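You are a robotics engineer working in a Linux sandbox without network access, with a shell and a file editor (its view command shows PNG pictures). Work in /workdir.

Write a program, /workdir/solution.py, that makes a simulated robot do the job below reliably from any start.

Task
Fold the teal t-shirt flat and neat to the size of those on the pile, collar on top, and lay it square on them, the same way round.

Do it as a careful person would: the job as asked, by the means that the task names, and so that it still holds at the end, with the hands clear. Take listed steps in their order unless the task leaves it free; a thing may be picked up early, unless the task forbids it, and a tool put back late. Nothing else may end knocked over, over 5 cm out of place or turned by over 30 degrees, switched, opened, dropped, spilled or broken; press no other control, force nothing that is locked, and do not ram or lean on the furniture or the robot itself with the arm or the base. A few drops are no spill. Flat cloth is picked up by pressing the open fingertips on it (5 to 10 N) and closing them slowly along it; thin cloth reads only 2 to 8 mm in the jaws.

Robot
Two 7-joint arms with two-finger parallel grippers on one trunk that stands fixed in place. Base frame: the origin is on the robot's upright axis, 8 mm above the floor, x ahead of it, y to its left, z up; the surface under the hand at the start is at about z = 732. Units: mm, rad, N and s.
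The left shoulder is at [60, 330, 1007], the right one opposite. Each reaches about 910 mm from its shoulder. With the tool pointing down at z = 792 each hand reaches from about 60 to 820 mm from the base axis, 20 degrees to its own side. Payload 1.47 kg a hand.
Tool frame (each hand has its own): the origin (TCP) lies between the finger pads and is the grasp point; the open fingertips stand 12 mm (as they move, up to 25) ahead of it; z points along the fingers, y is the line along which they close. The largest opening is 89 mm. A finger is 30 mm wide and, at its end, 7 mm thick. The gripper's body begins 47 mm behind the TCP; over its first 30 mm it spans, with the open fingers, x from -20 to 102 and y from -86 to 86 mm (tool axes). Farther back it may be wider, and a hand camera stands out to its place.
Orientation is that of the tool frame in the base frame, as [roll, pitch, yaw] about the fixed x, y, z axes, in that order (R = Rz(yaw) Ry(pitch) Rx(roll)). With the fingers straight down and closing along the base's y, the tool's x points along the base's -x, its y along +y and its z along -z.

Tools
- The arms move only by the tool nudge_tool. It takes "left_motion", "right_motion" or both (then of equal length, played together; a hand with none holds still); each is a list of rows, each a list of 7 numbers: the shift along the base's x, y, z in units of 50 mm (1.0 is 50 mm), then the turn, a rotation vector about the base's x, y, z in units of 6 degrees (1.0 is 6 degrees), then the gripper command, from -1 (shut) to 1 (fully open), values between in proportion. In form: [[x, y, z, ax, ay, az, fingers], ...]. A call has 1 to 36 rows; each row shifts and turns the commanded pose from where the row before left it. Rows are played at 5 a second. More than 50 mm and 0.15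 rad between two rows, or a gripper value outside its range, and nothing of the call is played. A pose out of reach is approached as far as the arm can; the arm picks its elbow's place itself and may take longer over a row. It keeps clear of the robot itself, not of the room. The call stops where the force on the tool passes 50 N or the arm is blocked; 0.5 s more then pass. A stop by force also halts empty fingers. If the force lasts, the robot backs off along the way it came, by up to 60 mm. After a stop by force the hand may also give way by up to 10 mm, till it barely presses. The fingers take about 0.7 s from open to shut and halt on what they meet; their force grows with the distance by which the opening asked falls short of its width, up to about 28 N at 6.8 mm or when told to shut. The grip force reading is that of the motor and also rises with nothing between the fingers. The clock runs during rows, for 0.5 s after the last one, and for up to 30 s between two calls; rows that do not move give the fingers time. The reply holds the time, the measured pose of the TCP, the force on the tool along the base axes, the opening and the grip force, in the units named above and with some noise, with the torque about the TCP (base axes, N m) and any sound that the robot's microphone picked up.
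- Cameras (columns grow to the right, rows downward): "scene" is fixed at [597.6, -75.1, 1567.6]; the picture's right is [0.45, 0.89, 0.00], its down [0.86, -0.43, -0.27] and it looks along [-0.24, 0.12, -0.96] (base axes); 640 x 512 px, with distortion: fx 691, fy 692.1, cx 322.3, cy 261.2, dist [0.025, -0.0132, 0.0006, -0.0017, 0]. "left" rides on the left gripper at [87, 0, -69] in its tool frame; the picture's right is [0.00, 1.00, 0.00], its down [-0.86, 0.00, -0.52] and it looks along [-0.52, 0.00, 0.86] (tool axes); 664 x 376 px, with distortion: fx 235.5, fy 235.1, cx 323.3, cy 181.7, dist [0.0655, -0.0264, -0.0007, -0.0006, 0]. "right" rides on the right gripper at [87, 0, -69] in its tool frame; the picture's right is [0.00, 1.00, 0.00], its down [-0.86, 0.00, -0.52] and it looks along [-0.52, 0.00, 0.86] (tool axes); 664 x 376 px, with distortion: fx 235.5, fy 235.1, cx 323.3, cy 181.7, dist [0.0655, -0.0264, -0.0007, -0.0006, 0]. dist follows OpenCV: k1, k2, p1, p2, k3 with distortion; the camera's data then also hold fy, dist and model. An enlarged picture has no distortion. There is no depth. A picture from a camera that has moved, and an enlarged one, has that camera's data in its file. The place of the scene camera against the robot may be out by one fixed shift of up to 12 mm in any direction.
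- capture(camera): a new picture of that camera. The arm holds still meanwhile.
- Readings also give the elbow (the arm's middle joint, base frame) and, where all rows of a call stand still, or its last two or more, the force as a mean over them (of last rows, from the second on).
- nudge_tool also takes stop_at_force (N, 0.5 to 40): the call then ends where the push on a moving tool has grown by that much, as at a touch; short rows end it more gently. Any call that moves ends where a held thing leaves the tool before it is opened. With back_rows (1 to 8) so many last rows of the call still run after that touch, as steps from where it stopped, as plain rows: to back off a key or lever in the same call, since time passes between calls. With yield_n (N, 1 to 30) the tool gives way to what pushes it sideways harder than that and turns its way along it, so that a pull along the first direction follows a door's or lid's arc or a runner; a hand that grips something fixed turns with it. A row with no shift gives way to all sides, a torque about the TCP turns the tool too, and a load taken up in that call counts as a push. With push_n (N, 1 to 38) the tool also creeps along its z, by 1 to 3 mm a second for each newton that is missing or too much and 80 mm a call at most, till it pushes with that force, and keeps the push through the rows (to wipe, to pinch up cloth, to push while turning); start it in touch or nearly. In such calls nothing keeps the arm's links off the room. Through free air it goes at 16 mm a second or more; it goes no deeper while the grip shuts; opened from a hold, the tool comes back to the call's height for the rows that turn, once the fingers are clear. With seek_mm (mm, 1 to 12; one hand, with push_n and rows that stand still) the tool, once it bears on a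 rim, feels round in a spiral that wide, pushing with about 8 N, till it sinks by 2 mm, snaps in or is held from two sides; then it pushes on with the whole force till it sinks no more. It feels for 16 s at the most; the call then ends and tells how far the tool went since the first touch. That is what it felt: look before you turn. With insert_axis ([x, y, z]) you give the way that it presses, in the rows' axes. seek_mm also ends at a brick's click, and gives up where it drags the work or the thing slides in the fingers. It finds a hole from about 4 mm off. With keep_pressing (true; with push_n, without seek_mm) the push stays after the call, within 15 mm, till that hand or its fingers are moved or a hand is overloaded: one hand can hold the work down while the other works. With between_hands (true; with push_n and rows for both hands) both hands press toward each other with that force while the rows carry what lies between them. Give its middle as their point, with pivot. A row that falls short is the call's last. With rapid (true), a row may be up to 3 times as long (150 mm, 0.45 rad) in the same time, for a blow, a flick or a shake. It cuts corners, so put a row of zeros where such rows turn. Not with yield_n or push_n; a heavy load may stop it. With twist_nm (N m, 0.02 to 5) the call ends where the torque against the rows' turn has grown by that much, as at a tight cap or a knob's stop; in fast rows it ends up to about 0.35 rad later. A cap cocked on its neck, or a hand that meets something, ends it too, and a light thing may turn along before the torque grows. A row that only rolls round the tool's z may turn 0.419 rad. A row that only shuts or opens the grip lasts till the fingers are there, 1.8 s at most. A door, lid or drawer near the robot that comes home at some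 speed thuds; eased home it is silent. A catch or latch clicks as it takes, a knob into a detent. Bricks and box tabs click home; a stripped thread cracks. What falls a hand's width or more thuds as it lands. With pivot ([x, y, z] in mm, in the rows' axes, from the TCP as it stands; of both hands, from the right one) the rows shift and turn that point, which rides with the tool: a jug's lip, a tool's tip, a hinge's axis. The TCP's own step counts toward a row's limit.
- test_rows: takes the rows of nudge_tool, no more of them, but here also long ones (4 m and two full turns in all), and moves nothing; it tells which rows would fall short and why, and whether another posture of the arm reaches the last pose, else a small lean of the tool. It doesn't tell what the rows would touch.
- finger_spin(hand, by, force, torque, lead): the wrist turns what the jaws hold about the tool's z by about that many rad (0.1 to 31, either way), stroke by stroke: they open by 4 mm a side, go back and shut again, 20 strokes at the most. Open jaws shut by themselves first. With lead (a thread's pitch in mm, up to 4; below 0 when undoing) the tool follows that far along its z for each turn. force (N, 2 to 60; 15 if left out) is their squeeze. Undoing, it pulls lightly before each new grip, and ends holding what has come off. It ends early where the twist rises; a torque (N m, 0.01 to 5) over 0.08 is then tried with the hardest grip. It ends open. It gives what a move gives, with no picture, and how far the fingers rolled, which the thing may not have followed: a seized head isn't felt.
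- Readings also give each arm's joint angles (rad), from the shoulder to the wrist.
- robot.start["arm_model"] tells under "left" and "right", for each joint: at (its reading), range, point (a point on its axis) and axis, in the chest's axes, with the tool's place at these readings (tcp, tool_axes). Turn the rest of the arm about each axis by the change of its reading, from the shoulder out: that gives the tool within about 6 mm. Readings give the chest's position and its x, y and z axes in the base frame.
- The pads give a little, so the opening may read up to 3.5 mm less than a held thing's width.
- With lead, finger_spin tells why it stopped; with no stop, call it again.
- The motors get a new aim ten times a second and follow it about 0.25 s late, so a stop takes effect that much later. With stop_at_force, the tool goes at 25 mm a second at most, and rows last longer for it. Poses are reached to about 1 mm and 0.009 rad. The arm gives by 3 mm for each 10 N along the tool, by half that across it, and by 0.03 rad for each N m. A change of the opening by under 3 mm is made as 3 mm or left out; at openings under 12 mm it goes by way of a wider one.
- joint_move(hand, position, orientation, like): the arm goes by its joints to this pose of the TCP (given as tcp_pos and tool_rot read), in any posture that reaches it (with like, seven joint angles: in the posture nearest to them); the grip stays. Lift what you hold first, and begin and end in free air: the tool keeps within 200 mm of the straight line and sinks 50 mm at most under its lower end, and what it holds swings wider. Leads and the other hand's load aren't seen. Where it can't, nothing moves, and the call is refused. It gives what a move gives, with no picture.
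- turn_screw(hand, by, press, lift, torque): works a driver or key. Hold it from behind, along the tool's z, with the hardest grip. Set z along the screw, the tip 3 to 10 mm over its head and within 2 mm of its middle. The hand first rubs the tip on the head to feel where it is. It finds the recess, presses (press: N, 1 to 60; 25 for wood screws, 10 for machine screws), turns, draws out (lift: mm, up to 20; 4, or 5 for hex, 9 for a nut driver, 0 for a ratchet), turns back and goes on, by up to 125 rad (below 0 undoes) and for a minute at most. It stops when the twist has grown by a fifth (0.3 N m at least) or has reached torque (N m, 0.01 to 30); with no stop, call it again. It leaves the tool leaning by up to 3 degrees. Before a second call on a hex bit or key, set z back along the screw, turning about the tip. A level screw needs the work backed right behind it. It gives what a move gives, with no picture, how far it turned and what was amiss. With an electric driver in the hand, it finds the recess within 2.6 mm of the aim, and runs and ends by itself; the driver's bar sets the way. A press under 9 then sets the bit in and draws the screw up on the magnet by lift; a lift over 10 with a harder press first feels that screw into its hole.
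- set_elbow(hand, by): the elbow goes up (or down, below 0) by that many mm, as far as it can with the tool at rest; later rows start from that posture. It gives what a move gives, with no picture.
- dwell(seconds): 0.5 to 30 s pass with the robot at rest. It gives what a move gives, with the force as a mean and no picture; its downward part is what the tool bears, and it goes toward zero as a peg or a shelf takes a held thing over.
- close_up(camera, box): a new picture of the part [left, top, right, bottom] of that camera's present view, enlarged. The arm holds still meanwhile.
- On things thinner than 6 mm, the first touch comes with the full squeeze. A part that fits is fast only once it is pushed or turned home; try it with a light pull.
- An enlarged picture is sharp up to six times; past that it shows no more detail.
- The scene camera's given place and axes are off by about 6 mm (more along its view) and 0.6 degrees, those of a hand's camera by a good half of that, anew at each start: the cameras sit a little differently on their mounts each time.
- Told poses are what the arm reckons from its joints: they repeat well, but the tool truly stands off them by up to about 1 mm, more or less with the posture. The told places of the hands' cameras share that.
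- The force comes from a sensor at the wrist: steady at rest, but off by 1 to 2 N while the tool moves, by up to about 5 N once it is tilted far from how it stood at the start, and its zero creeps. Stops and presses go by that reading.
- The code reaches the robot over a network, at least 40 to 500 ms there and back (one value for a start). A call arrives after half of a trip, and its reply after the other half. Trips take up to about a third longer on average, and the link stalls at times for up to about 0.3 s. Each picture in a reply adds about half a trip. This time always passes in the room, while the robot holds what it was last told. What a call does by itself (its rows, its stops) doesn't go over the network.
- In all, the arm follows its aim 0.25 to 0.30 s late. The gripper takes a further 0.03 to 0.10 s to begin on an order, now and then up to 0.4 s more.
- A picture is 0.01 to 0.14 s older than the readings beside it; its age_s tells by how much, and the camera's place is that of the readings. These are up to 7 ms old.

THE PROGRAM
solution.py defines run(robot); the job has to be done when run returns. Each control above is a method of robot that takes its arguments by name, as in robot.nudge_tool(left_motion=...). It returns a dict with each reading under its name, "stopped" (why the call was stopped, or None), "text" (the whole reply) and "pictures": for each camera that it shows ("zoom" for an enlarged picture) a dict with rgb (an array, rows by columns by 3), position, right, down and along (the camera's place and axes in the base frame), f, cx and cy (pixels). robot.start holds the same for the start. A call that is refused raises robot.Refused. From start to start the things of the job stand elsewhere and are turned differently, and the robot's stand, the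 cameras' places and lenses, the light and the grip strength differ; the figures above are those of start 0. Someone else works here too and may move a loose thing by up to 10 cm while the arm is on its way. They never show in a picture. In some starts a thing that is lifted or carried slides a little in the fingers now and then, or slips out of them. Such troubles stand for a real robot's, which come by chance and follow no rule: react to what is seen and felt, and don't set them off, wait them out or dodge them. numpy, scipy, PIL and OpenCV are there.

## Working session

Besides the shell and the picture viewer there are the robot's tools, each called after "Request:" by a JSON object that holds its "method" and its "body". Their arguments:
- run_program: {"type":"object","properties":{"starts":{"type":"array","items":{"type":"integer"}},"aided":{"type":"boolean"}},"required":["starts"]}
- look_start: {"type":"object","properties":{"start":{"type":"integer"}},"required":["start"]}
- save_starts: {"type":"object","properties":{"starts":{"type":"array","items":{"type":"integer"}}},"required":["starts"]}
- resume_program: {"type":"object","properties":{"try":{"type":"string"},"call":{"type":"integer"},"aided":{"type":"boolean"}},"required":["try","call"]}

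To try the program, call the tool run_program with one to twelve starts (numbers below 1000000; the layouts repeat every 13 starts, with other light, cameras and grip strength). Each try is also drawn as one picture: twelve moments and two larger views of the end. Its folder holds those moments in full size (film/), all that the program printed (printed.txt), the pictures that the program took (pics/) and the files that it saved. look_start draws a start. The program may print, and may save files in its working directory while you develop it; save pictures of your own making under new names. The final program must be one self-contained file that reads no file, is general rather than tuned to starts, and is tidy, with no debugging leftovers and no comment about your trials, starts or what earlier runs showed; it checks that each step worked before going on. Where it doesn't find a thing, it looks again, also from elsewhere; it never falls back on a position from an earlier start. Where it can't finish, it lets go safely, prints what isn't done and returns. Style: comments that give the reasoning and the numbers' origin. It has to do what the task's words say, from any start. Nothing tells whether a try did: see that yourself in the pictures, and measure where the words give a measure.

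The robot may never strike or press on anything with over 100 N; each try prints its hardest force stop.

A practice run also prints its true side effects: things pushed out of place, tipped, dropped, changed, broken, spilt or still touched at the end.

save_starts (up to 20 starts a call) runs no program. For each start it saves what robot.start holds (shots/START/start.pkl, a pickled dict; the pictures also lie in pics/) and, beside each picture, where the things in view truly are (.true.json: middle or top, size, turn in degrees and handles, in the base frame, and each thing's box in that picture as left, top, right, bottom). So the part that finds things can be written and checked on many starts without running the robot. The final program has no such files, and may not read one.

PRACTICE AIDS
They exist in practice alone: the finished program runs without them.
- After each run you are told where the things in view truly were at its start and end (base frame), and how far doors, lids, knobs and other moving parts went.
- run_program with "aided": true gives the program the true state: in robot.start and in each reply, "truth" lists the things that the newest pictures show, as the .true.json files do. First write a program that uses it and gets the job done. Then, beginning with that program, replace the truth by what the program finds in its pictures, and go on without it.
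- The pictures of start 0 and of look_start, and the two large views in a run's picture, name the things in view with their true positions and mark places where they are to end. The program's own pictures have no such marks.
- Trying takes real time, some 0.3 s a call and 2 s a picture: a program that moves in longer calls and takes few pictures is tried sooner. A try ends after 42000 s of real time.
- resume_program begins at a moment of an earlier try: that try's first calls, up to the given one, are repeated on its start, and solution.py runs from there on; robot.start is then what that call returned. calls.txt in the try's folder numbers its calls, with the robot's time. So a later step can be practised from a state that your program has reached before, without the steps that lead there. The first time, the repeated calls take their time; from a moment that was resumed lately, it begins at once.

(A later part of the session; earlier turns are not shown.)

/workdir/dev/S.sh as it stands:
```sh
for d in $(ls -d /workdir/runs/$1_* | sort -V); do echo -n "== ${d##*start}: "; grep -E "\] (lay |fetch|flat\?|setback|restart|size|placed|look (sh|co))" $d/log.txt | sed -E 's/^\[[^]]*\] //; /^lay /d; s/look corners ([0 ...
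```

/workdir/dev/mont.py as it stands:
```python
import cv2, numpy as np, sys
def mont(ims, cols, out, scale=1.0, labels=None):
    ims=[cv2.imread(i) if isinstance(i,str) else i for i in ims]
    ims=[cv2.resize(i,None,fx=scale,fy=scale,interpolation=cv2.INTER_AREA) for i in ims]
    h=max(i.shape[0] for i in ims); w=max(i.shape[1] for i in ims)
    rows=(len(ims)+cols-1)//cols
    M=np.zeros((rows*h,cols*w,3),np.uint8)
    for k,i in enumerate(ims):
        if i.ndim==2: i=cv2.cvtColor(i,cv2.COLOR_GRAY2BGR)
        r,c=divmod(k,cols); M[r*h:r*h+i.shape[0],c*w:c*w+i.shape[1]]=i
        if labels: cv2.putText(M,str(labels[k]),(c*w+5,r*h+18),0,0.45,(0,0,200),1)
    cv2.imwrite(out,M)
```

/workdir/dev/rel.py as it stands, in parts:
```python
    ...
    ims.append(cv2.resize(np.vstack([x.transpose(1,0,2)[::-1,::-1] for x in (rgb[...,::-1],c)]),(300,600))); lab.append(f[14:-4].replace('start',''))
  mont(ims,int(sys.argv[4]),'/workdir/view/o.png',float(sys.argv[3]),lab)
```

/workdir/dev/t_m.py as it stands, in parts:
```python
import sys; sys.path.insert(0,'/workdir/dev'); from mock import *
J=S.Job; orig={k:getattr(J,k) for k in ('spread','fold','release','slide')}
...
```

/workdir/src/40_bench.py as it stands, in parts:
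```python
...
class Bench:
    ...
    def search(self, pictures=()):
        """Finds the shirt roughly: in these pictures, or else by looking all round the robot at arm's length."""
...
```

Request:
{"method": "run_program", "body": {"starts": [23,49,127,140,10,36,153,236,228,229,235,231]}}

```text
start 23: the program ran to its end; ended at 563 s after 257 calls; force stops 0; side effects: none; picture: runs/049_start23/film.png
truly, at the start (base frame, mm): teal t-shirt middle [677.0, -442.0, 756.0], its own corners (two of the hem, then the upper outer ends) [[681.0, -461.0, 732.0], [712.0, -402.0, 732.0], [732.0, -364.0, 736.0], [649.0, -537.0, 732.0]], the middle of its top edge [775.0, -382.0, 732.0], 24% lying open; folded orange t-shirt middle [450.0, -646.0, 762.0], turned -142.0 degrees; folded white t-shirt middle [459.0, -652.0, 741.0], turned -144.0 degrees
truly, at the end (base frame, mm): teal t-shirt middle [449.0, -637.0, 782.0], its own corners (two of the hem, then the upper outer ends) [[555.0, -670.0, 780.0], [429.0, -757.0, 785.0], [508.0, -632.0, 789.0], [462.0, -594.0, 780.0]], the middle of its top edge [513.0, -731.0, 774.0], 28% lying open; folded orange t-shirt middle [439.0, -656.0, 762.0], turned -140.0 degrees; folded white t-shirt middle [458.0, -653.0, 741.0], turned -144.0 degrees

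start 49: the program ran to its end; ended at 2013 s after 880 calls; force stops 0; side effects: none; picture: runs/049_start49/film.png
truly, at the start (base frame, mm): teal t-shirt middle [677.0, -442.0, 767.0], its own corners (two of the hem, then the upper outer ends) [[681.0, -461.0, 742.0], [712.0, -402.0, 743.0], [732.0, -364.0, 747.0], [649.0, -537.0, 742.0]], the middle of its top edge [775.0, -382.0, 743.0], 24% lying open; folded orange t-shirt middle [450.0, -646.0, 772.0], turned -142.0 degrees; folded white t-shirt middle [459.0, -652.0, 751.0], turned -144.0 degrees
truly, at the end (base frame, mm): teal t-shirt middle [665.0, -459.0, 755.0], its own corners (two of the hem, then the upper outer ends) [[764.0, -509.0, 751.0], [684.0, -537.0, 748.0], [697.0, -437.0, 746.0], [666.0, -477.0, 750.0]], the middle of its top edge [715.0, -544.0, 769.0], 26% lying open; folded orange t-shirt middle [442.0, -655.0, 772.0], turned -139.0 degrees; folded white t-shirt middle [458.0, -653.0, 751.0], turned -144.0 degrees
The shirt is not neatly on the pile: the folded shirt is not as neat as the others

start 127: the program ran to its end; ended at 925 s after 459 calls; force stops 0; side effects: none; picture: runs/049_start127/film.png
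truly, at the start (base frame, mm): teal t-shirt middle [677.0, -442.0, 756.0], its own corners (two of the hem, then the upper outer ends) [[681.0, -461.0, 732.0], [712.0, -402.0, 732.0], [732.0, -364.0, 736.0], [649.0, -537.0, 731.0]], the middle of its top edge [775.0, -382.0, 732.0], 24% lying open; folded orange t-shirt middle [450.0, -646.0, 762.0], turned -142.0 degrees; folded white t-shirt middle [459.0, -652.0, 740.0], turned -144.0 degrees
truly, at the end (base frame, mm): teal t-shirt middle [443.0, -637.0, 782.0], its own corners (two of the hem, then the upper outer ends) [[546.0, -672.0, 782.0], [431.0, -753.0, 786.0], [487.0, -631.0, 794.0], [478.0, -569.0, 780.0]], the middle of its top edge [523.0, -719.0, 774.0], 28% lying open; folded orange t-shirt middle [438.0, -657.0, 762.0], turned -139.0 degrees; folded white t-shirt middle [458.0, -653.0, 740.0], turned -144.0 degrees

start 140: the program ran to its end; ended at 1346 s after 543 calls; force stops 0; side effects: none; picture: runs/049_start140/film.png
truly, at the start (base frame, mm): teal t-shirt middle [677.0, -442.0, 769.0], its own corners (two of the hem, then the upper outer ends) [[681.0, -461.0, 745.0], [712.0, -402.0, 745.0], [732.0, -364.0, 749.0], [649.0, -537.0, 745.0]], the middle of its top edge [775.0, -382.0, 745.0], 24% lying open; folded orange t-shirt middle [450.0, -646.0, 775.0], turned -142.0 degrees; folded white t-shirt middle [459.0, -652.0, 754.0], turned -144.0 degrees
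truly, at the end (base frame, mm): teal t-shirt middle [684.0, -264.0, 751.0], its own corners (two of the hem, then the upper outer ends) [[630.0, -330.0, 769.0], [811.0, -446.0, 745.0], [580.0, -429.0, 745.0], [700.0, -46.0, 691.0]], the middle of its top edge [535.0, -218.0, 748.0], 54% lying open
The shirt is not neatly on the pile: the shirt would not lie flat

start 10: the program ran to its end; ended at 1141 s after 563 calls; force stops 0; side effects: none; picture: runs/049_start10/film.png
truly, at the start (base frame, mm): teal t-shirt middle [645.0, -219.0, 758.0], its own corners (two of the hem, then the upper outer ends) [[661.0, -230.0, 734.0], [642.0, -166.0, 734.0], [629.0, -126.0, 738.0], [692.0, -306.0, 734.0]], the middle of its top edge [672.0, -108.0, 734.0], 24% lying open; folded orange t-shirt middle [629.0, -524.0, 764.0], turned -97.0 degrees; folded white t-shirt middle [639.0, -523.0, 743.0], turned -100.0 degrees
truly, at the end (base frame, mm): teal t-shirt middle [613.0, -546.0, 784.0], its own corners (two of the hem, then the upper outer ends) [[679.0, -496.0, 783.0], [675.0, -572.0, 781.0], [636.0, -503.0, 783.0], [660.0, -593.0, 788.0]], the middle of its top edge [744.0, -537.0, 776.0], 30% lying open; folded orange t-shirt middle [628.0, -541.0, 764.0], turned -92.0 degrees; folded white t-shirt middle [639.0, -524.0, 743.0], turned -99.0 degrees

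start 36: the program ran to its end; ended at 571 s after 248 calls; force stops 0; side effects: none; picture: runs/049_start36/film.png
truly, at the start (base frame, mm): teal t-shirt middle [645.0, -219.0, 757.0], its own corners (two of the hem, then the upper outer ends) [[661.0, -230.0, 732.0], [642.0, -166.0, 732.0], [629.0, -126.0, 736.0], [692.0, -306.0, 732.0]], the middle of its top edge [672.0, -108.0, 733.0], 24% lying open; folded orange t-shirt middle [629.0, -524.0, 762.0], turned -97.0 degrees; folded white t-shirt middle [639.0, -523.0, 741.0], turned -100.0 degrees
truly, at the end (base frame, mm): teal t-shirt middle [623.0, -535.0, 784.0], its own corners (two of the hem, then the upper outer ends) [[707.0, -506.0, 781.0], [701.0, -574.0, 783.0], [613.0, -524.0, 778.0], [623.0, -524.0, 783.0]], the middle of its top edge [739.0, -542.0, 774.0], 28% lying open; folded orange t-shirt middle [631.0, -525.0, 762.0], turned -97.0 degrees; folded white t-shirt middle [640.0, -526.0, 741.0], turned -100.0 degrees

start 153: the program ran to its end; ended at 267 s after 117 calls; force stops 0; side effects: none; picture: runs/049_start153/film.png
truly, at the start (base frame, mm): teal t-shirt middle [645.0, -219.0, 760.0], its own corners (two of the hem, then the upper outer ends) [[661.0, -230.0, 735.0], [642.0, -166.0, 736.0], [629.0, -126.0, 740.0], [692.0, -306.0, 735.0]], the middle of its top edge [672.0, -108.0, 736.0], 24% lying open; folded orange t-shirt middle [629.0, -524.0, 765.0], turned -97.0 degrees; folded white t-shirt middle [639.0, -523.0, 744.0], turned -100.0 degrees
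truly, at the end (base frame, mm): teal t-shirt middle [618.0, -529.0, 786.0], its own corners (two of the hem, then the upper outer ends) [[698.0, -482.0, 785.0], [692.0, -565.0, 784.0], [628.0, -489.0, 781.0], [638.0, -562.0, 786.0]], the middle of its top edge [736.0, -548.0, 778.0], 30% lying open; folded orange t-shirt middle [629.0, -535.0, 765.0], turned -94.0 degrees; folded white t-shirt middle [639.0, -521.0, 744.0], turned -99.0 degrees

start 236: the program ran to its end; ended at 212 s after 100 calls; force stops 0; side effects: none; picture: runs/049_start236/film.png
truly, at the start (base frame, mm): teal t-shirt middle [606.0, -69.0, 775.0], its own corners (two of the hem, then the upper outer ends) [[625.0, -68.0, 751.0], [572.0, -27.0, 751.0], [538.0, -2.0, 755.0], [695.0, -112.0, 750.0]], the middle of its top edge [563.0, 38.0, 751.0], 24% lying open; folded orange t-shirt middle [506.0, -448.0, 781.0], turned -109.0 degrees; folded white t-shirt middle [516.0, -447.0, 760.0], turned -111.0 degrees
truly, at the end (base frame, mm): teal t-shirt middle [501.0, -453.0, 802.0], its own corners (two of the hem, then the upper outer ends) [[584.0, -449.0, 804.0], [552.0, -523.0, 802.0], [518.0, -476.0, 796.0], [519.0, -470.0, 805.0]], the middle of its top edge [612.0, -476.0, 793.0], 29% lying open; folded orange t-shirt middle [506.0, -448.0, 781.0], turned -109.0 degrees; folded white t-shirt middle [516.0, -447.0, 760.0], turned -111.0 degrees

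start 228: the program ran to its end; ended at 220 s after 101 calls; force stops 0; side effects: none; picture: runs/049_start228/film.png
truly, at the start (base frame, mm): teal t-shirt middle [517.0, -64.0, 774.0], its own corners (two of the hem, then the upper outer ends) [[534.0, -74.0, 749.0], [510.0, -11.0, 749.0], [495.0, 28.0, 753.0], [570.0, -148.0, 749.0]], the middle of its top edge [537.0, 49.0, 749.0], 24% lying open; folded orange t-shirt middle [613.0, -346.0, 779.0], turned -68.0 degrees; folded white t-shirt middle [621.0, -339.0, 758.0], turned -70.0 degrees
truly, at the end (base frame, mm): teal t-shirt middle [605.0, -350.0, 800.0], its own corners (two of the hem, then the upper outer ends) [[650.0, -284.0, 798.0], [670.0, -351.0, 799.0], [620.0, -299.0, 799.0], [643.0, -354.0, 800.0]], the middle of its top edge [720.0, -305.0, 791.0], 30% lying open; folded orange t-shirt middle [613.0, -346.0, 779.0], turned -68.0 degrees; folded white t-shirt middle [621.0, -339.0, 758.0], turned -70.0 degrees

start 229: the program ran to its end; ended at 749 s after 353 calls; force stops 0; side effects: none; picture: runs/049_start229/film.png
truly, at the start (base frame, mm): teal t-shirt middle [640.0, 20.0, 768.0], its own corners (two of the hem, then the upper outer ends) [[655.0, 9.0, 744.0], [638.0, 73.0, 744.0], [626.0, 114.0, 748.0], [684.0, -69.0, 743.0]], the middle of its top edge [670.0, 131.0, 744.0], 24% lying open; folded orange t-shirt middle [712.0, -269.0, 774.0], turned -72.0 degrees; folded white t-shirt middle [721.0, -257.0, 752.0], turned -75.0 degrees
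truly, at the end (base frame, mm): teal t-shirt middle [690.0, -282.0, 794.0], its own corners (two of the hem, then the upper outer ends) [[732.0, -225.0, 786.0], [772.0, -324.0, 793.0], [685.0, -259.0, 789.0], [721.0, -295.0, 793.0]], the middle of its top edge [813.0, -245.0, 786.0], 31% lying open; folded orange t-shirt middle [711.0, -270.0, 774.0], turned -72.0 degrees; folded white t-shirt middle [721.0, -257.0, 752.0], turned -75.0 degrees

start 235: the program ran to its end; ended at 371 s after 176 calls; force stops 0; side effects: none; picture: runs/049_start235/film.png
truly, at the start (base frame, mm): teal t-shirt middle [583.0, -67.0, 775.0], its own corners (two of the hem, then the upper outer ends) [[602.0, -67.0, 750.0], [549.0, -26.0, 750.0], [516.0, 0.0, 754.0], [671.0, -112.0, 750.0]], the middle of its top edge [541.0, 40.0, 750.0], 24% lying open; folded orange t-shirt middle [546.0, -301.0, 780.0], turned -60.0 degrees; folded white t-shirt middle [552.0, -295.0, 759.0], turned -62.0 degrees
truly, at the end (base frame, mm): teal t-shirt middle [530.0, -303.0, 802.0], its own corners (two of the hem, then the upper outer ends) [[586.0, -242.0, 802.0], [619.0, -287.0, 799.0], [500.0, -259.0, 803.0], [563.0, -329.0, 804.0]], the middle of its top edge [628.0, -232.0, 792.0], 29% lying open; folded orange t-shirt middle [546.0, -301.0, 780.0], turned -60.0 degrees; folded white t-shirt middle [552.0, -295.0, 759.0], turned -62.0 degrees

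start 231: the program ran to its end; ended at 305 s after 147 calls; force stops 0; side effects: none; picture: runs/049_start231/film.png
truly, at the start (base frame, mm): teal t-shirt middle [645.0, -219.0, 760.0], its own corners (two of the hem, then the upper outer ends) [[661.0, -230.0, 735.0], [642.0, -166.0, 736.0], [629.0, -126.0, 740.0], [692.0, -306.0, 735.0]], the middle of its top edge [672.0, -108.0, 736.0], 24% lying open
truly, at the end (base frame, mm): teal t-shirt middle [613.0, -530.0, 786.0], its own corners (two of the hem, then the upper outer ends) [[683.0, -496.0, 785.0], [680.0, -571.0, 785.0], [651.0, -493.0, 788.0], [624.0, -567.0, 788.0]], the middle of its top edge [739.0, -526.0, 777.0], 30% lying open; folded orange t-shirt middle [629.0, -535.0, 765.0], turned -93.0 degrees; folded white t-shirt middle [639.0, -523.0, 744.0], turned -99.0 degrees
```

```bash
cd /workdir; cp -r src old/src_v14
bash dev/S.sh 049 1500 | sed -E 's/placed \[[^]]*\] \[[^]]*\] [0-9.]+/P/g'; python3 - <<'P'
import sys,glob,re; sys.path.insert(0,'/workdir/dev')
from mont import *
fs=[]
for d in sorted(glob.glob('/workdir/runs/049_*'),key=lambda d:int(d.split('start')[1])):
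    for k in ('patted','xside'):
        g=sorted(glob.glob(d+'/z*%s.jpg'%k),key=lambda f:int(re.findall(r'z(\d+)',f)[0]))
        if g: fs.append(g[-1])
mont(fs,6,'/workdir/view/o.png',0.5,[f.split('/')[-2].replace('start','')+' '+f.split('/')[-1][1:-4] for f in fs])
P
```

```text
== 10: C98 C131 S (3.61,31) S (3.32,24) !stopped in row 8 (righ [183,237] 204 P [200,228] 128 !folded shirt is not as [200,228] 128 restart the folded shirt is not as ne F C55 C130 C80 C120 C125 S (6.76,17) S (8.28,13) C134 S (1.61,21) !a side is not folded a !jaws caught too little !shirt is not folded in !jaws caught too little !shirt is not folded in !stopped in row 4 (left !shirt is not folded in restart the shirt is not folded in ha C72 C106 S C134 S (1.56,21) !shirt no longer lies f !jaws caught too little !shirt is not folded in !jaws caught too little !shirt is not folded in [210,222] 1224 P [217,227] 612 !folded shirt is not as [217,227] 612 restart the folded shirt is not as ne F C37 C80 C124 S C131 S (1.97,23) [186,242] 48 P [198,241] 352 P [199,245] 0.0 
== 23: F C96 C134 S (2.17,259) !a side is not folded a [192,217] 1592 restart the folded shirt is not as ne F C46 C109 S C134 S (1.51,243) !a side is not folded a [197,217] 484 P [211,220] 412 !shirt does not lie squ [211,220] 412 P [207,219] 52 P [198,224] 0.0 
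== 36: C93 C137 S (2.59,27) [196,236] 24 P [209,232] 28 !shirt does not lie squ [209,232] 28 P [203,235] 0.0 !shirt does not lie squ [203,235] 0.0 P [210,234] 0.0 !shirt does not lie squ [210,234] 0.0 P [204,235] 0.0 !shirt does not lie squ [204,235] 0.0 restart the shirt does not lie square F C51 C131 C141 !jaws caught too little S (2.3,23) !jaws caught too little !shirt no longer lies f [190,224] 0.0 P [207,226] 88 P [207,229] 12 
== 49: F C44 C40 C98 C126 S C126 C132 C134 S (1.52,276) !jaws caught too little !shirt is not folded in [214,221] 3416 restart the folded shirt is not as ne F C56 C97 C123 S (2.5,231) !a side is not folded a !shirt no longer lies f restart the shirt no longer lies flat C84 C126 C111 S (2.57,239) !a side is not folded a [204,220] 908 P [203,223] 856 P [201,227] 564 restart the folded shirt is not as ne F C88 C132 C127 S (2.94,252) !a side is not folded a !jaws caught too little !shirt is not folded in restart the shirt is not folded in ha C53 C76 C135 C121 S (2.12,244) !jaws caught too little !shirt no longer lies f !a side is not folded a !shirt no longer lies f restart the shirt no longer lies flat C85 C125 C120 S (1.98,236) !a side is not folded a !shirt no longer lies f restart the shirt no longer lies flat F C80 C119 C105 C106 C116 C115 C126 !jaws caught too little S (3.87,279) S (2.51,255) !a side is not folded a !jaws caught too little !shirt is not folded in [191,214] 2180 restart the folded shirt is not as ne 
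== 127: F C45 C74 C86 C117 C120 S (4.35,277) S (5.01,279) C134 S (1.78,262) !jaws caught too little !shirt no longer lies f !a side is not folded a !jaws caught too little !shirt is not folded in !jaws caught too little !shirt is not folded in !jaws caught too little !shirt is not folded in [212,211] 2476 restart the folded shirt is not as ne F C76 C126 C132 C135 S (2.14,261) !a side is not folded a !jaws caught too little !shirt is not folded in restart no hand can turn the shirt wh C52 C131 C118 S (2.22,239) !a side is not folded a [198,211] 1040 P [195,215] 292 P [196,219] 288 
== 140: F C109 C138 S (2.69,251) !a side is not folded a [194,207] 924 P [213,217] 284 !folded shirt is not as [213,217] 284 restart the folded shirt is not as ne F C78 C116 C132 S (2.36,260) !a side is not folded a [194,229] 876 P [205,225] 448 P [207,228] 336 restart the folded shirt is not as ne F C48 C100 C123 S (2.61,250) !jaws caught too little !shirt no longer lies f !a side is not folded a !jaws caught too little !shirt is not folded in restart no hand can turn the shirt wh C37 F C53 C51 C65 C138 !stopped in row 12 (lef S F C73 C80 C84 C121 C84 
== 153: C93 C134 S (3.18,27) [196,224] 168 P [206,228] 244 !shirt does not lie squ [206,228] 244 P [197,232] 0.0 !shirt does not lie squ [197,232] 0.0 P [204,230] 32 P [203,235] 0.0 
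== 228: C100 C134 S (2.45,14) [187,228] 0.0 P [199,241] 44 P [197,246] 0.0 
== 229: C95 C132 S (1.92,116) !a side is not folded a restart a side is not folded as it sh C85 C123 C126 S (2.34,107) !shirt no longer lies f restart the shirt no longer lies flat C69 C72 C122 C121 S C130 S (2.67,145) !shirt no longer lies f restart the shirt no longer lies flat C89 C123 C126 S (2.61,116) !stopped in row 10 (lef !shirt no longer lies f !a side is not folded a [207,241] 8.0 P [203,243] 0.0 P [201,246] 20 
== 231: C100 C137 S (3.87,29) S (4.36,27) C141 S (4.0,24) !jaws caught too little !shirt no longer lies f !jaws caught too little !shirt no longer lies f [196,239] 0.0 P [199,237] 60 P [198,242] 0.0 
== 235: C97 C137 S (3.67,17) S (3.08,16) !a side is not folded a restart a side is not folded as it sh C68 C81 C126 S (1.92,22) !jaws caught too little !shirt no longer lies f [194,227] 12 P [203,235] 4.0 P [203,240] 0.0 
== 236: C98 C134 S (1.87,6.01) [191,218] 292 P [196,229] 4.0 P [196,233] 0.0 
```

View /workdir/view/o.png

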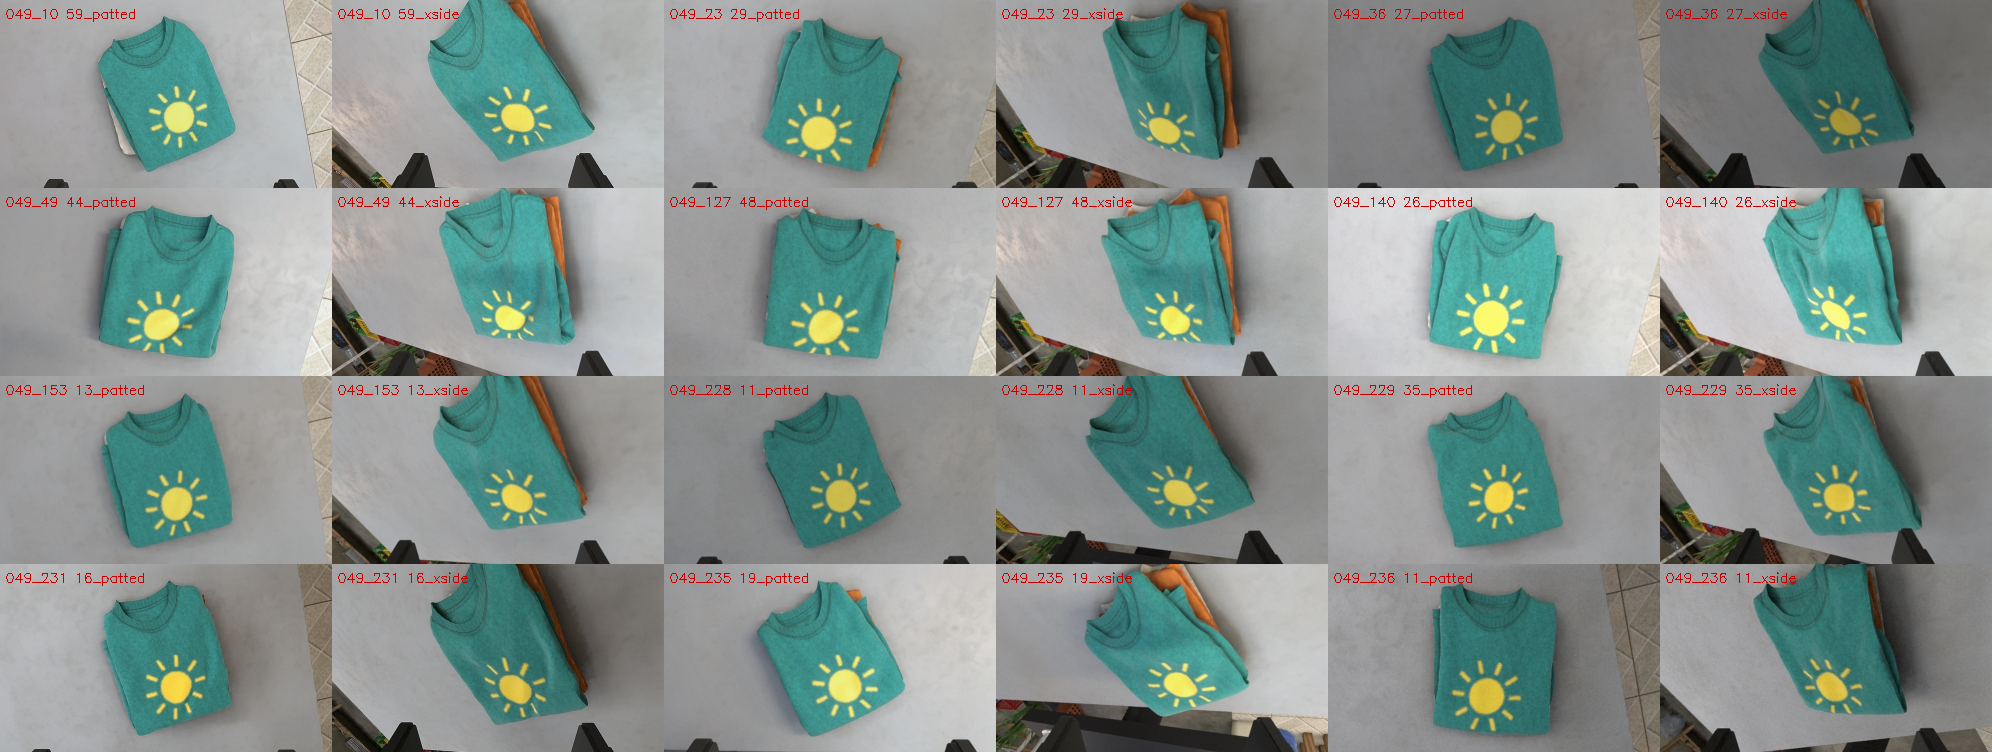

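```bash
cd /workdir; grep -hE 'setback stopped' runs/049_*/log.txt | cut -c1-220; for s in 10 23 36 49 127 140 153 231; do echo "== $s"; grep -E '\] (placed|size|restart|pile \[)' runs/049_start$s/log.txt | sed -E "s/^\[[^]]*\]//; s/\{.*'middle': (\[[^]]*\]).*'turn[a-z_]*': ([-0-9.]+).*/\1 \2/" | cut -c1-70 | tr '\n' ';' | sed 's/restart[^;]*;/\n/g'; echo; done
```

```text
[ 1998 163.4 c73] setback stopped in row 8 (right hand): the arm was blocked (arm near the robot's body); the commanded pose is now the measured one
[ 6122 586.4 c283] setback stopped in row 4 (left hand): the held thing left the tool; the commanded pose is now the measured one
[10023 1104.0 c448] setback stopped in row 12 (left hand): the held thing left the tool; the commanded pose is now the measured one
[ 5735 598.9 c279] setback stopped in row 10 (left hand): the arm was blocked (arm near the other arm); the commanded pose is now the measured one
== 10
 pile [625, -523] -6.24 2.13 [179, 216] None; pile [626, -523] -6.27 2.11 [181, 219] None; size [183, 237] 3.46 2696.0 204.0; placed [-98, -115] [101, 117] 0.83; size [200, 228] 6.39 2392.0 128.0; size [200, 228] 6.39 2392.0 128.0; 
 
 pile [624, -539] -1.46 2.0 [180, 218] None; size [210, 222] 5.97 2956.0 1224.0; placed [-108, -112] [115, 116] 0.87; size [217, 227] 6.67 2644.0 612.0; size [217, 227] 6.67 2644.0 612.0; 
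 pile [625, -539] -1.47 2.1 [180, 219] None; size [186, 242] 3.81 2976.0 48.0; placed [-99, -126] [108, 123] 0.85; size [198, 241] 2.99 2732.0 352.0; placed [-101, -128] [107, 124] 0.85; size [199, 245] 3.15 2772.0 0.0;
== 23
 pile [450, -648] -51.12 2.23 [182, 220] None; pile [451, -647] -51.01 2.26 [183, 220] None; size [192, 217] 4.86 2664.0 1592.0; 
 pile [450, -647] -51.67 2.24 [183, 220] None; size [197, 217] 4.42 3652.0 484.0; placed [-99, -107] [112, 113] 0.86; size [211, 220] 4.33 2388.0 412.0; size [211, 220] 4.33 2388.0 412.0; placed [-106, -111] [99, 114] 0.85; size [207, 219] 3.04 2408.0 52.0; placed [-102, -112] [100, 116] 0.86; size [198, 224] 2.68 2804.0 0.0;
== 36
 pile [630, -525] -6.27 2.21 [182, 219] None; pile [630, -525] -6.32 2.24 [183, 222] None; size [196, 236] 2.36 2704.0 24.0; placed [-97, -118] [116, 120] 0.86; size [209, 232] 4.39 2632.0 28.0; size [209, 232] 4.39 2632.0 28.0; placed [-116, -115] [92, 119] 0.89; size [203, 235] 2.93 2584.0 0.0; size [203, 235] 2.93 2584.0 0.0; placed [-95, -113] [115, 123] 0.88; size [210, 234] 3.61 2580.0 0.0; size [210, 234] 3.61 2580.0 0.0; placed [-115, -114] [92, 121] 0.9; size [204, 235] 2.89 2576.0 0.0; size [204, 235] 2.89 2576.0 0.0; 
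 pile [633, -525] -6.35 2.16 [183, 222] None; size [190, 224] 2.39 2720.0 0.0; placed [-96, -114] [110, 115] 0.88; size [207, 226] 4.61 2368.0 88.0; placed [-97, -114] [109, 119] 0.89; size [207, 229] 3.81 2344.0 12.0;
== 49
 pile [449, -643] -50.94 2.26 [179, 216] None; pile [449, -643] -51.2 2.24 [178, 217] None; size [214, 221] 5.63 2776.0 3416.0; 
 
 pile [449, -643] -51.11 2.25 [179, 216] None; size [204, 220] 4.66 3384.0 908.0; placed [-99, -112] [106, 117] 0.9; size [203, 223] 4.92 2600.0 856.0; placed [-99, -113] [106, 119] 0.89; size [201, 227] 3.93 2536.0 564.0; 
 
 
 
 pile [441, -652] -48.34 2.2 [179, 217] None; size [191, 214] 5.03 2676.0 2180.0; 

== 127
 pile [449, -645] -51.04 2.26 [182, 219] None; pile [449, -645] -51.03 2.25 [181, 218] None; size [212, 211] 7.13 3036.0 2476.0; 
 
 pile [448, -645] -50.81 2.26 [181, 218] None; size [198, 211] 5.25 3432.0 1040.0; placed [-94, -113] [107, 103] 0.89; size [195, 215] 3.99 2164.0 292.0; placed [-94, -115] [105, 106] 0.9; size [196, 219] 3.4 2852.0 288.0;
== 140
 pile [448, -646] -51.23 2.3 [184, 222] None; pile [448, -646] -50.93 2.25 [183, 222] None; size [194, 207] 5.42 3316.0 924.0; placed [-105, -101] [115, 116] 0.83; size [213, 217] 8.16 3336.0 284.0; size [213, 217] 8.16 3336.0 284.0; 
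 pile [445, -648] -50.19 2.22 [183, 222] None; size [194, 229] 3.73 3600.0 876.0; placed [-103, -110] [104, 119] 0.89; size [205, 225] 3.81 3484.0 448.0; placed [-103, -111] [106, 120] 0.88; size [207, 228] 3.78 3424.0 336.0; 
 

== 153
 pile [624, -520] -5.92 2.21 [183, 221] None; pile [625, -519] -6.12 2.13 [183, 222] None; size [196, 224] 3.7 3016.0 168.0; placed [-96, -121] [115, 116] 0.86; size [206, 228] 4.22 2436.0 244.0; size [206, 228] 4.22 2436.0 244.0; placed [-111, -119] [90, 114] 0.89; size [197, 232] 2.71 2524.0 0.0; size [197, 232] 2.71 2524.0 0.0; placed [-100, -113] [106, 120] 0.89; size [204, 230] 4.02 2448.0 32.0; placed [-100, -116] [105, 123] 0.89; size [203, 235] 3.39 3012.0 0.0;
== 231
 pile [627, -522] -6.08 2.23 [183, 222] None; pile [627, -522] -5.92 2.22 [185, 223] None; size [196, 239] 2.82 3396.0 0.0; placed [-99, -126] [107, 123] 0.84; size [199, 237] 2.71 3128.0 60.0; placed [-100, -128] [105, 125] 0.85; size [198, 242] 2.73 3124.0 0.0;
```

```bash
cd /workdir; python3 - <<'P'
import sys,glob,re; sys.path.insert(0,'/workdir/dev')
from mont import *
fs=[]
for s in (229,235,231):
    g=sorted(glob.glob('/workdir/runs/049_start%d/z*.jpg'%s),key=lambda f:int(re.findall(r'z(\d+)',f)[0]))
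    for i,f in enumerate(g):
        if re.search('side-?1|again|half',f) or (i+1<len(g) and re.search('side-?1|again',g[i+1])): fs.append(f)
mont(fs,7,'/workdir/view/o.png',0.43,[f.split('/')[-2].replace('start','')+' '+f.split('/')[-1][1:-4] for f in fs])
P
for s in 229 235; do echo == $s; grep -E '\] (side |widths|half|restart|setback|no way|grips|flat)' runs/049_start$s/log.txt | sed 's/^\[[^]]*\]//' | awk '/flat\?/{p=1} /restart/{print; p=0} p' | cut -c1-110; done
```

```text
== 229
 flat? 1.92 225.98 116.07 141680.0 -7.5
 side [221, 309]
 side [157, 45]
 grips 1.58 [('left', -11, 24, 31), ('right', -11, 0, 19)]
 widths 5.45 428.9 [[63, 66, 70, 75, 78], [156, 155, 155, 241, 152]]
 setback a side is not folded as it should be
 widths 2.13 427.39 [[64, 66, 67, 70, 71], [156, 156, 158, 248, 149]]
 restart a side is not folded as it should be
 flat? 2.34 231.13 107.33 138924.0 -7.5
 side [227, 310]
 side [157, 45]
 grips 1.58 [('left', -10, 24, 31), ('right', -10, 0, 19)]
 widths 4.66 432.05 [[85, 81, 78, 78, 80], [151, 155, 155, 227, 169]]
 side [-226, 305]
 side [-154, 45]
 grips 2.63 [('left', -9, 24, 30), ('right', 21, 29, 28)]
 widths 16.92 227.03 [[-9999, -9999, -68, 29, 88], [-9999, -9999, 87, 90, 91]]
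 setback the shirt no longer lies flat
 widths 17.7 226.9 [[-9999, -9999, -71, 29, 88], [-9999, -9999, 87, 90, 91]]
 restart the shirt no longer lies flat
 flat? 2.67 198.17 145.47 135572.0 -2.5
 side [193, 345]
 side [159, 45]
 grips 1.9 [('left', -8, 36, 37), ('right', -8, 0, 19)]
 widths 8.29 421.14 [[29, 48, 68, 78, 83], [152, 156, 157, 231, 158]]
 setback the shirt no longer lies flat
 widths 5.2 420.66 [[30, 46, 64, 70, 74], [151, 157, 161, 238, 153]]
 restart the shirt no longer lies flat
 flat? 2.61 230.13 116.57 138168.0 -7.5
 side [226, 309]
 side [156, 45]
 grips 1.83 [('left', -13, 24, 32), ('right', 166, -6, 15)]
 setback stopped in row 10 (left hand): the arm was blocked (arm near the other arm); the commanded pose is no
 widths 8.55 419.96 [[148, 148, 146, 213, 155], [150, 158, 159, 239, 138]]
 setback the shirt no longer lies flat
 widths 4.11 422.65 [[147, 148, 148, 219, 153], [151, 158, 158, 236, 139]]
 side [220, 307]
 side [147, 53]
 grips 1.81 [('left', -28, 18, 31), ('right', -13, 0, 17)]
 widths 4.69 424.72 [[83, 85, 82, 82, 86], [150, 156, 155, 233, 138]]
 side [-224, 296]
 side [-155, 45]
 no way [24, 29] 119 0
 side [-224, 296]
 grips 0.88 [('left', -12, 12, 30)]
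 widths 4.9 422.67 [[92, 93, 88, 86, 87], [111, 101, 87, 89, 84]]
 setback a side is not folded as it should be
 widths 3.98 425.22 [[89, 92, 88, 88, 92], [114, 102, 86, 86, 80]]
 side [-87, 297]
 side [-87, 297]
 side [-81, 270]
 side [-108, 53]
 grips 0.21 [('left', -13, 0, 28)]
 widths 4.31 428.06 [[88, 89, 85, 85, 88], [64, 84, 88, 90, 83]]
 half 184.88 0 [array([ 70., 403.]), array([-63., 409.])]
 grips 4.94 [('right', 11, 47, 48), ('left', -36, 42, 41)]
 grips 1.59 [('right', 16, 0, 13), ('left', 16, 0, 36)]
== 235
 flat? 3.67 239.04 17.2 143460.0 47.5
 grips 1.44 [('left', -60, 6, 6), ('right', 60, 18, 17)]
 flat? 3.08 231.35 16.3 143552.0 47.5
 side [234, 305]
 side [156, 45]
 grips 1.31 [('left', 1, 30, 28), ('right', 1, 0, 28)]
 widths 6.05 437.49 [[51, 70, 80, 85, 88], [141, 154, 157, 227, 166]]
 setback a side is not folded as it should be
 widths 4.39 437.81 [[48, 65, 77, 83, 87], [144, 157, 159, 229, 171]]
 restart a side is not folded as it should be
 flat? 1.92 245.45 22.51 146620.0 42.5
 side [249, 298]
 side [156, 45]
 grips 2.14 [('right', 24, 41, 28), ('left', 9, 0, 26)]
 setback the jaws caught too little cloth
 widths 6.74 431.35 [[156, 157, 159, 244, 173], [158, 159, 156, 243, 166]]
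 setback the shirt no longer lies flat
 widths 1.73 431.34 [[156, 157, 159, 244, 173], [158, 159, 156, 243, 166]]
 side [240, 300]
 side [157, 53]
 grips 1.99 [('right', 25, 35, 28), ('left', 9, 0, 26)]
 widths 1.98 432.76 [[89, 88, 93, 91, 88], [158, 159, 157, 244, 161]]
 side [-239, 298]
 side [-158, 45]
 grips 1.53 [('right', 9, 0, 21), ('left', 9, 30, 28)]
 widths 2.61 431.91 [[85, 82, 88, 88, 87], [79, 86, 89, 86, 82]]
 half 189.54 120 [array([ 66., 413.]), array([-66., 421.])]
 grips 0.95 [('left', 102, 0, 0), ('right', -77, -6, 21)]
 grips 0.96 [('right', 28, 0, 14), ('left', 28, 0, 14)]
```

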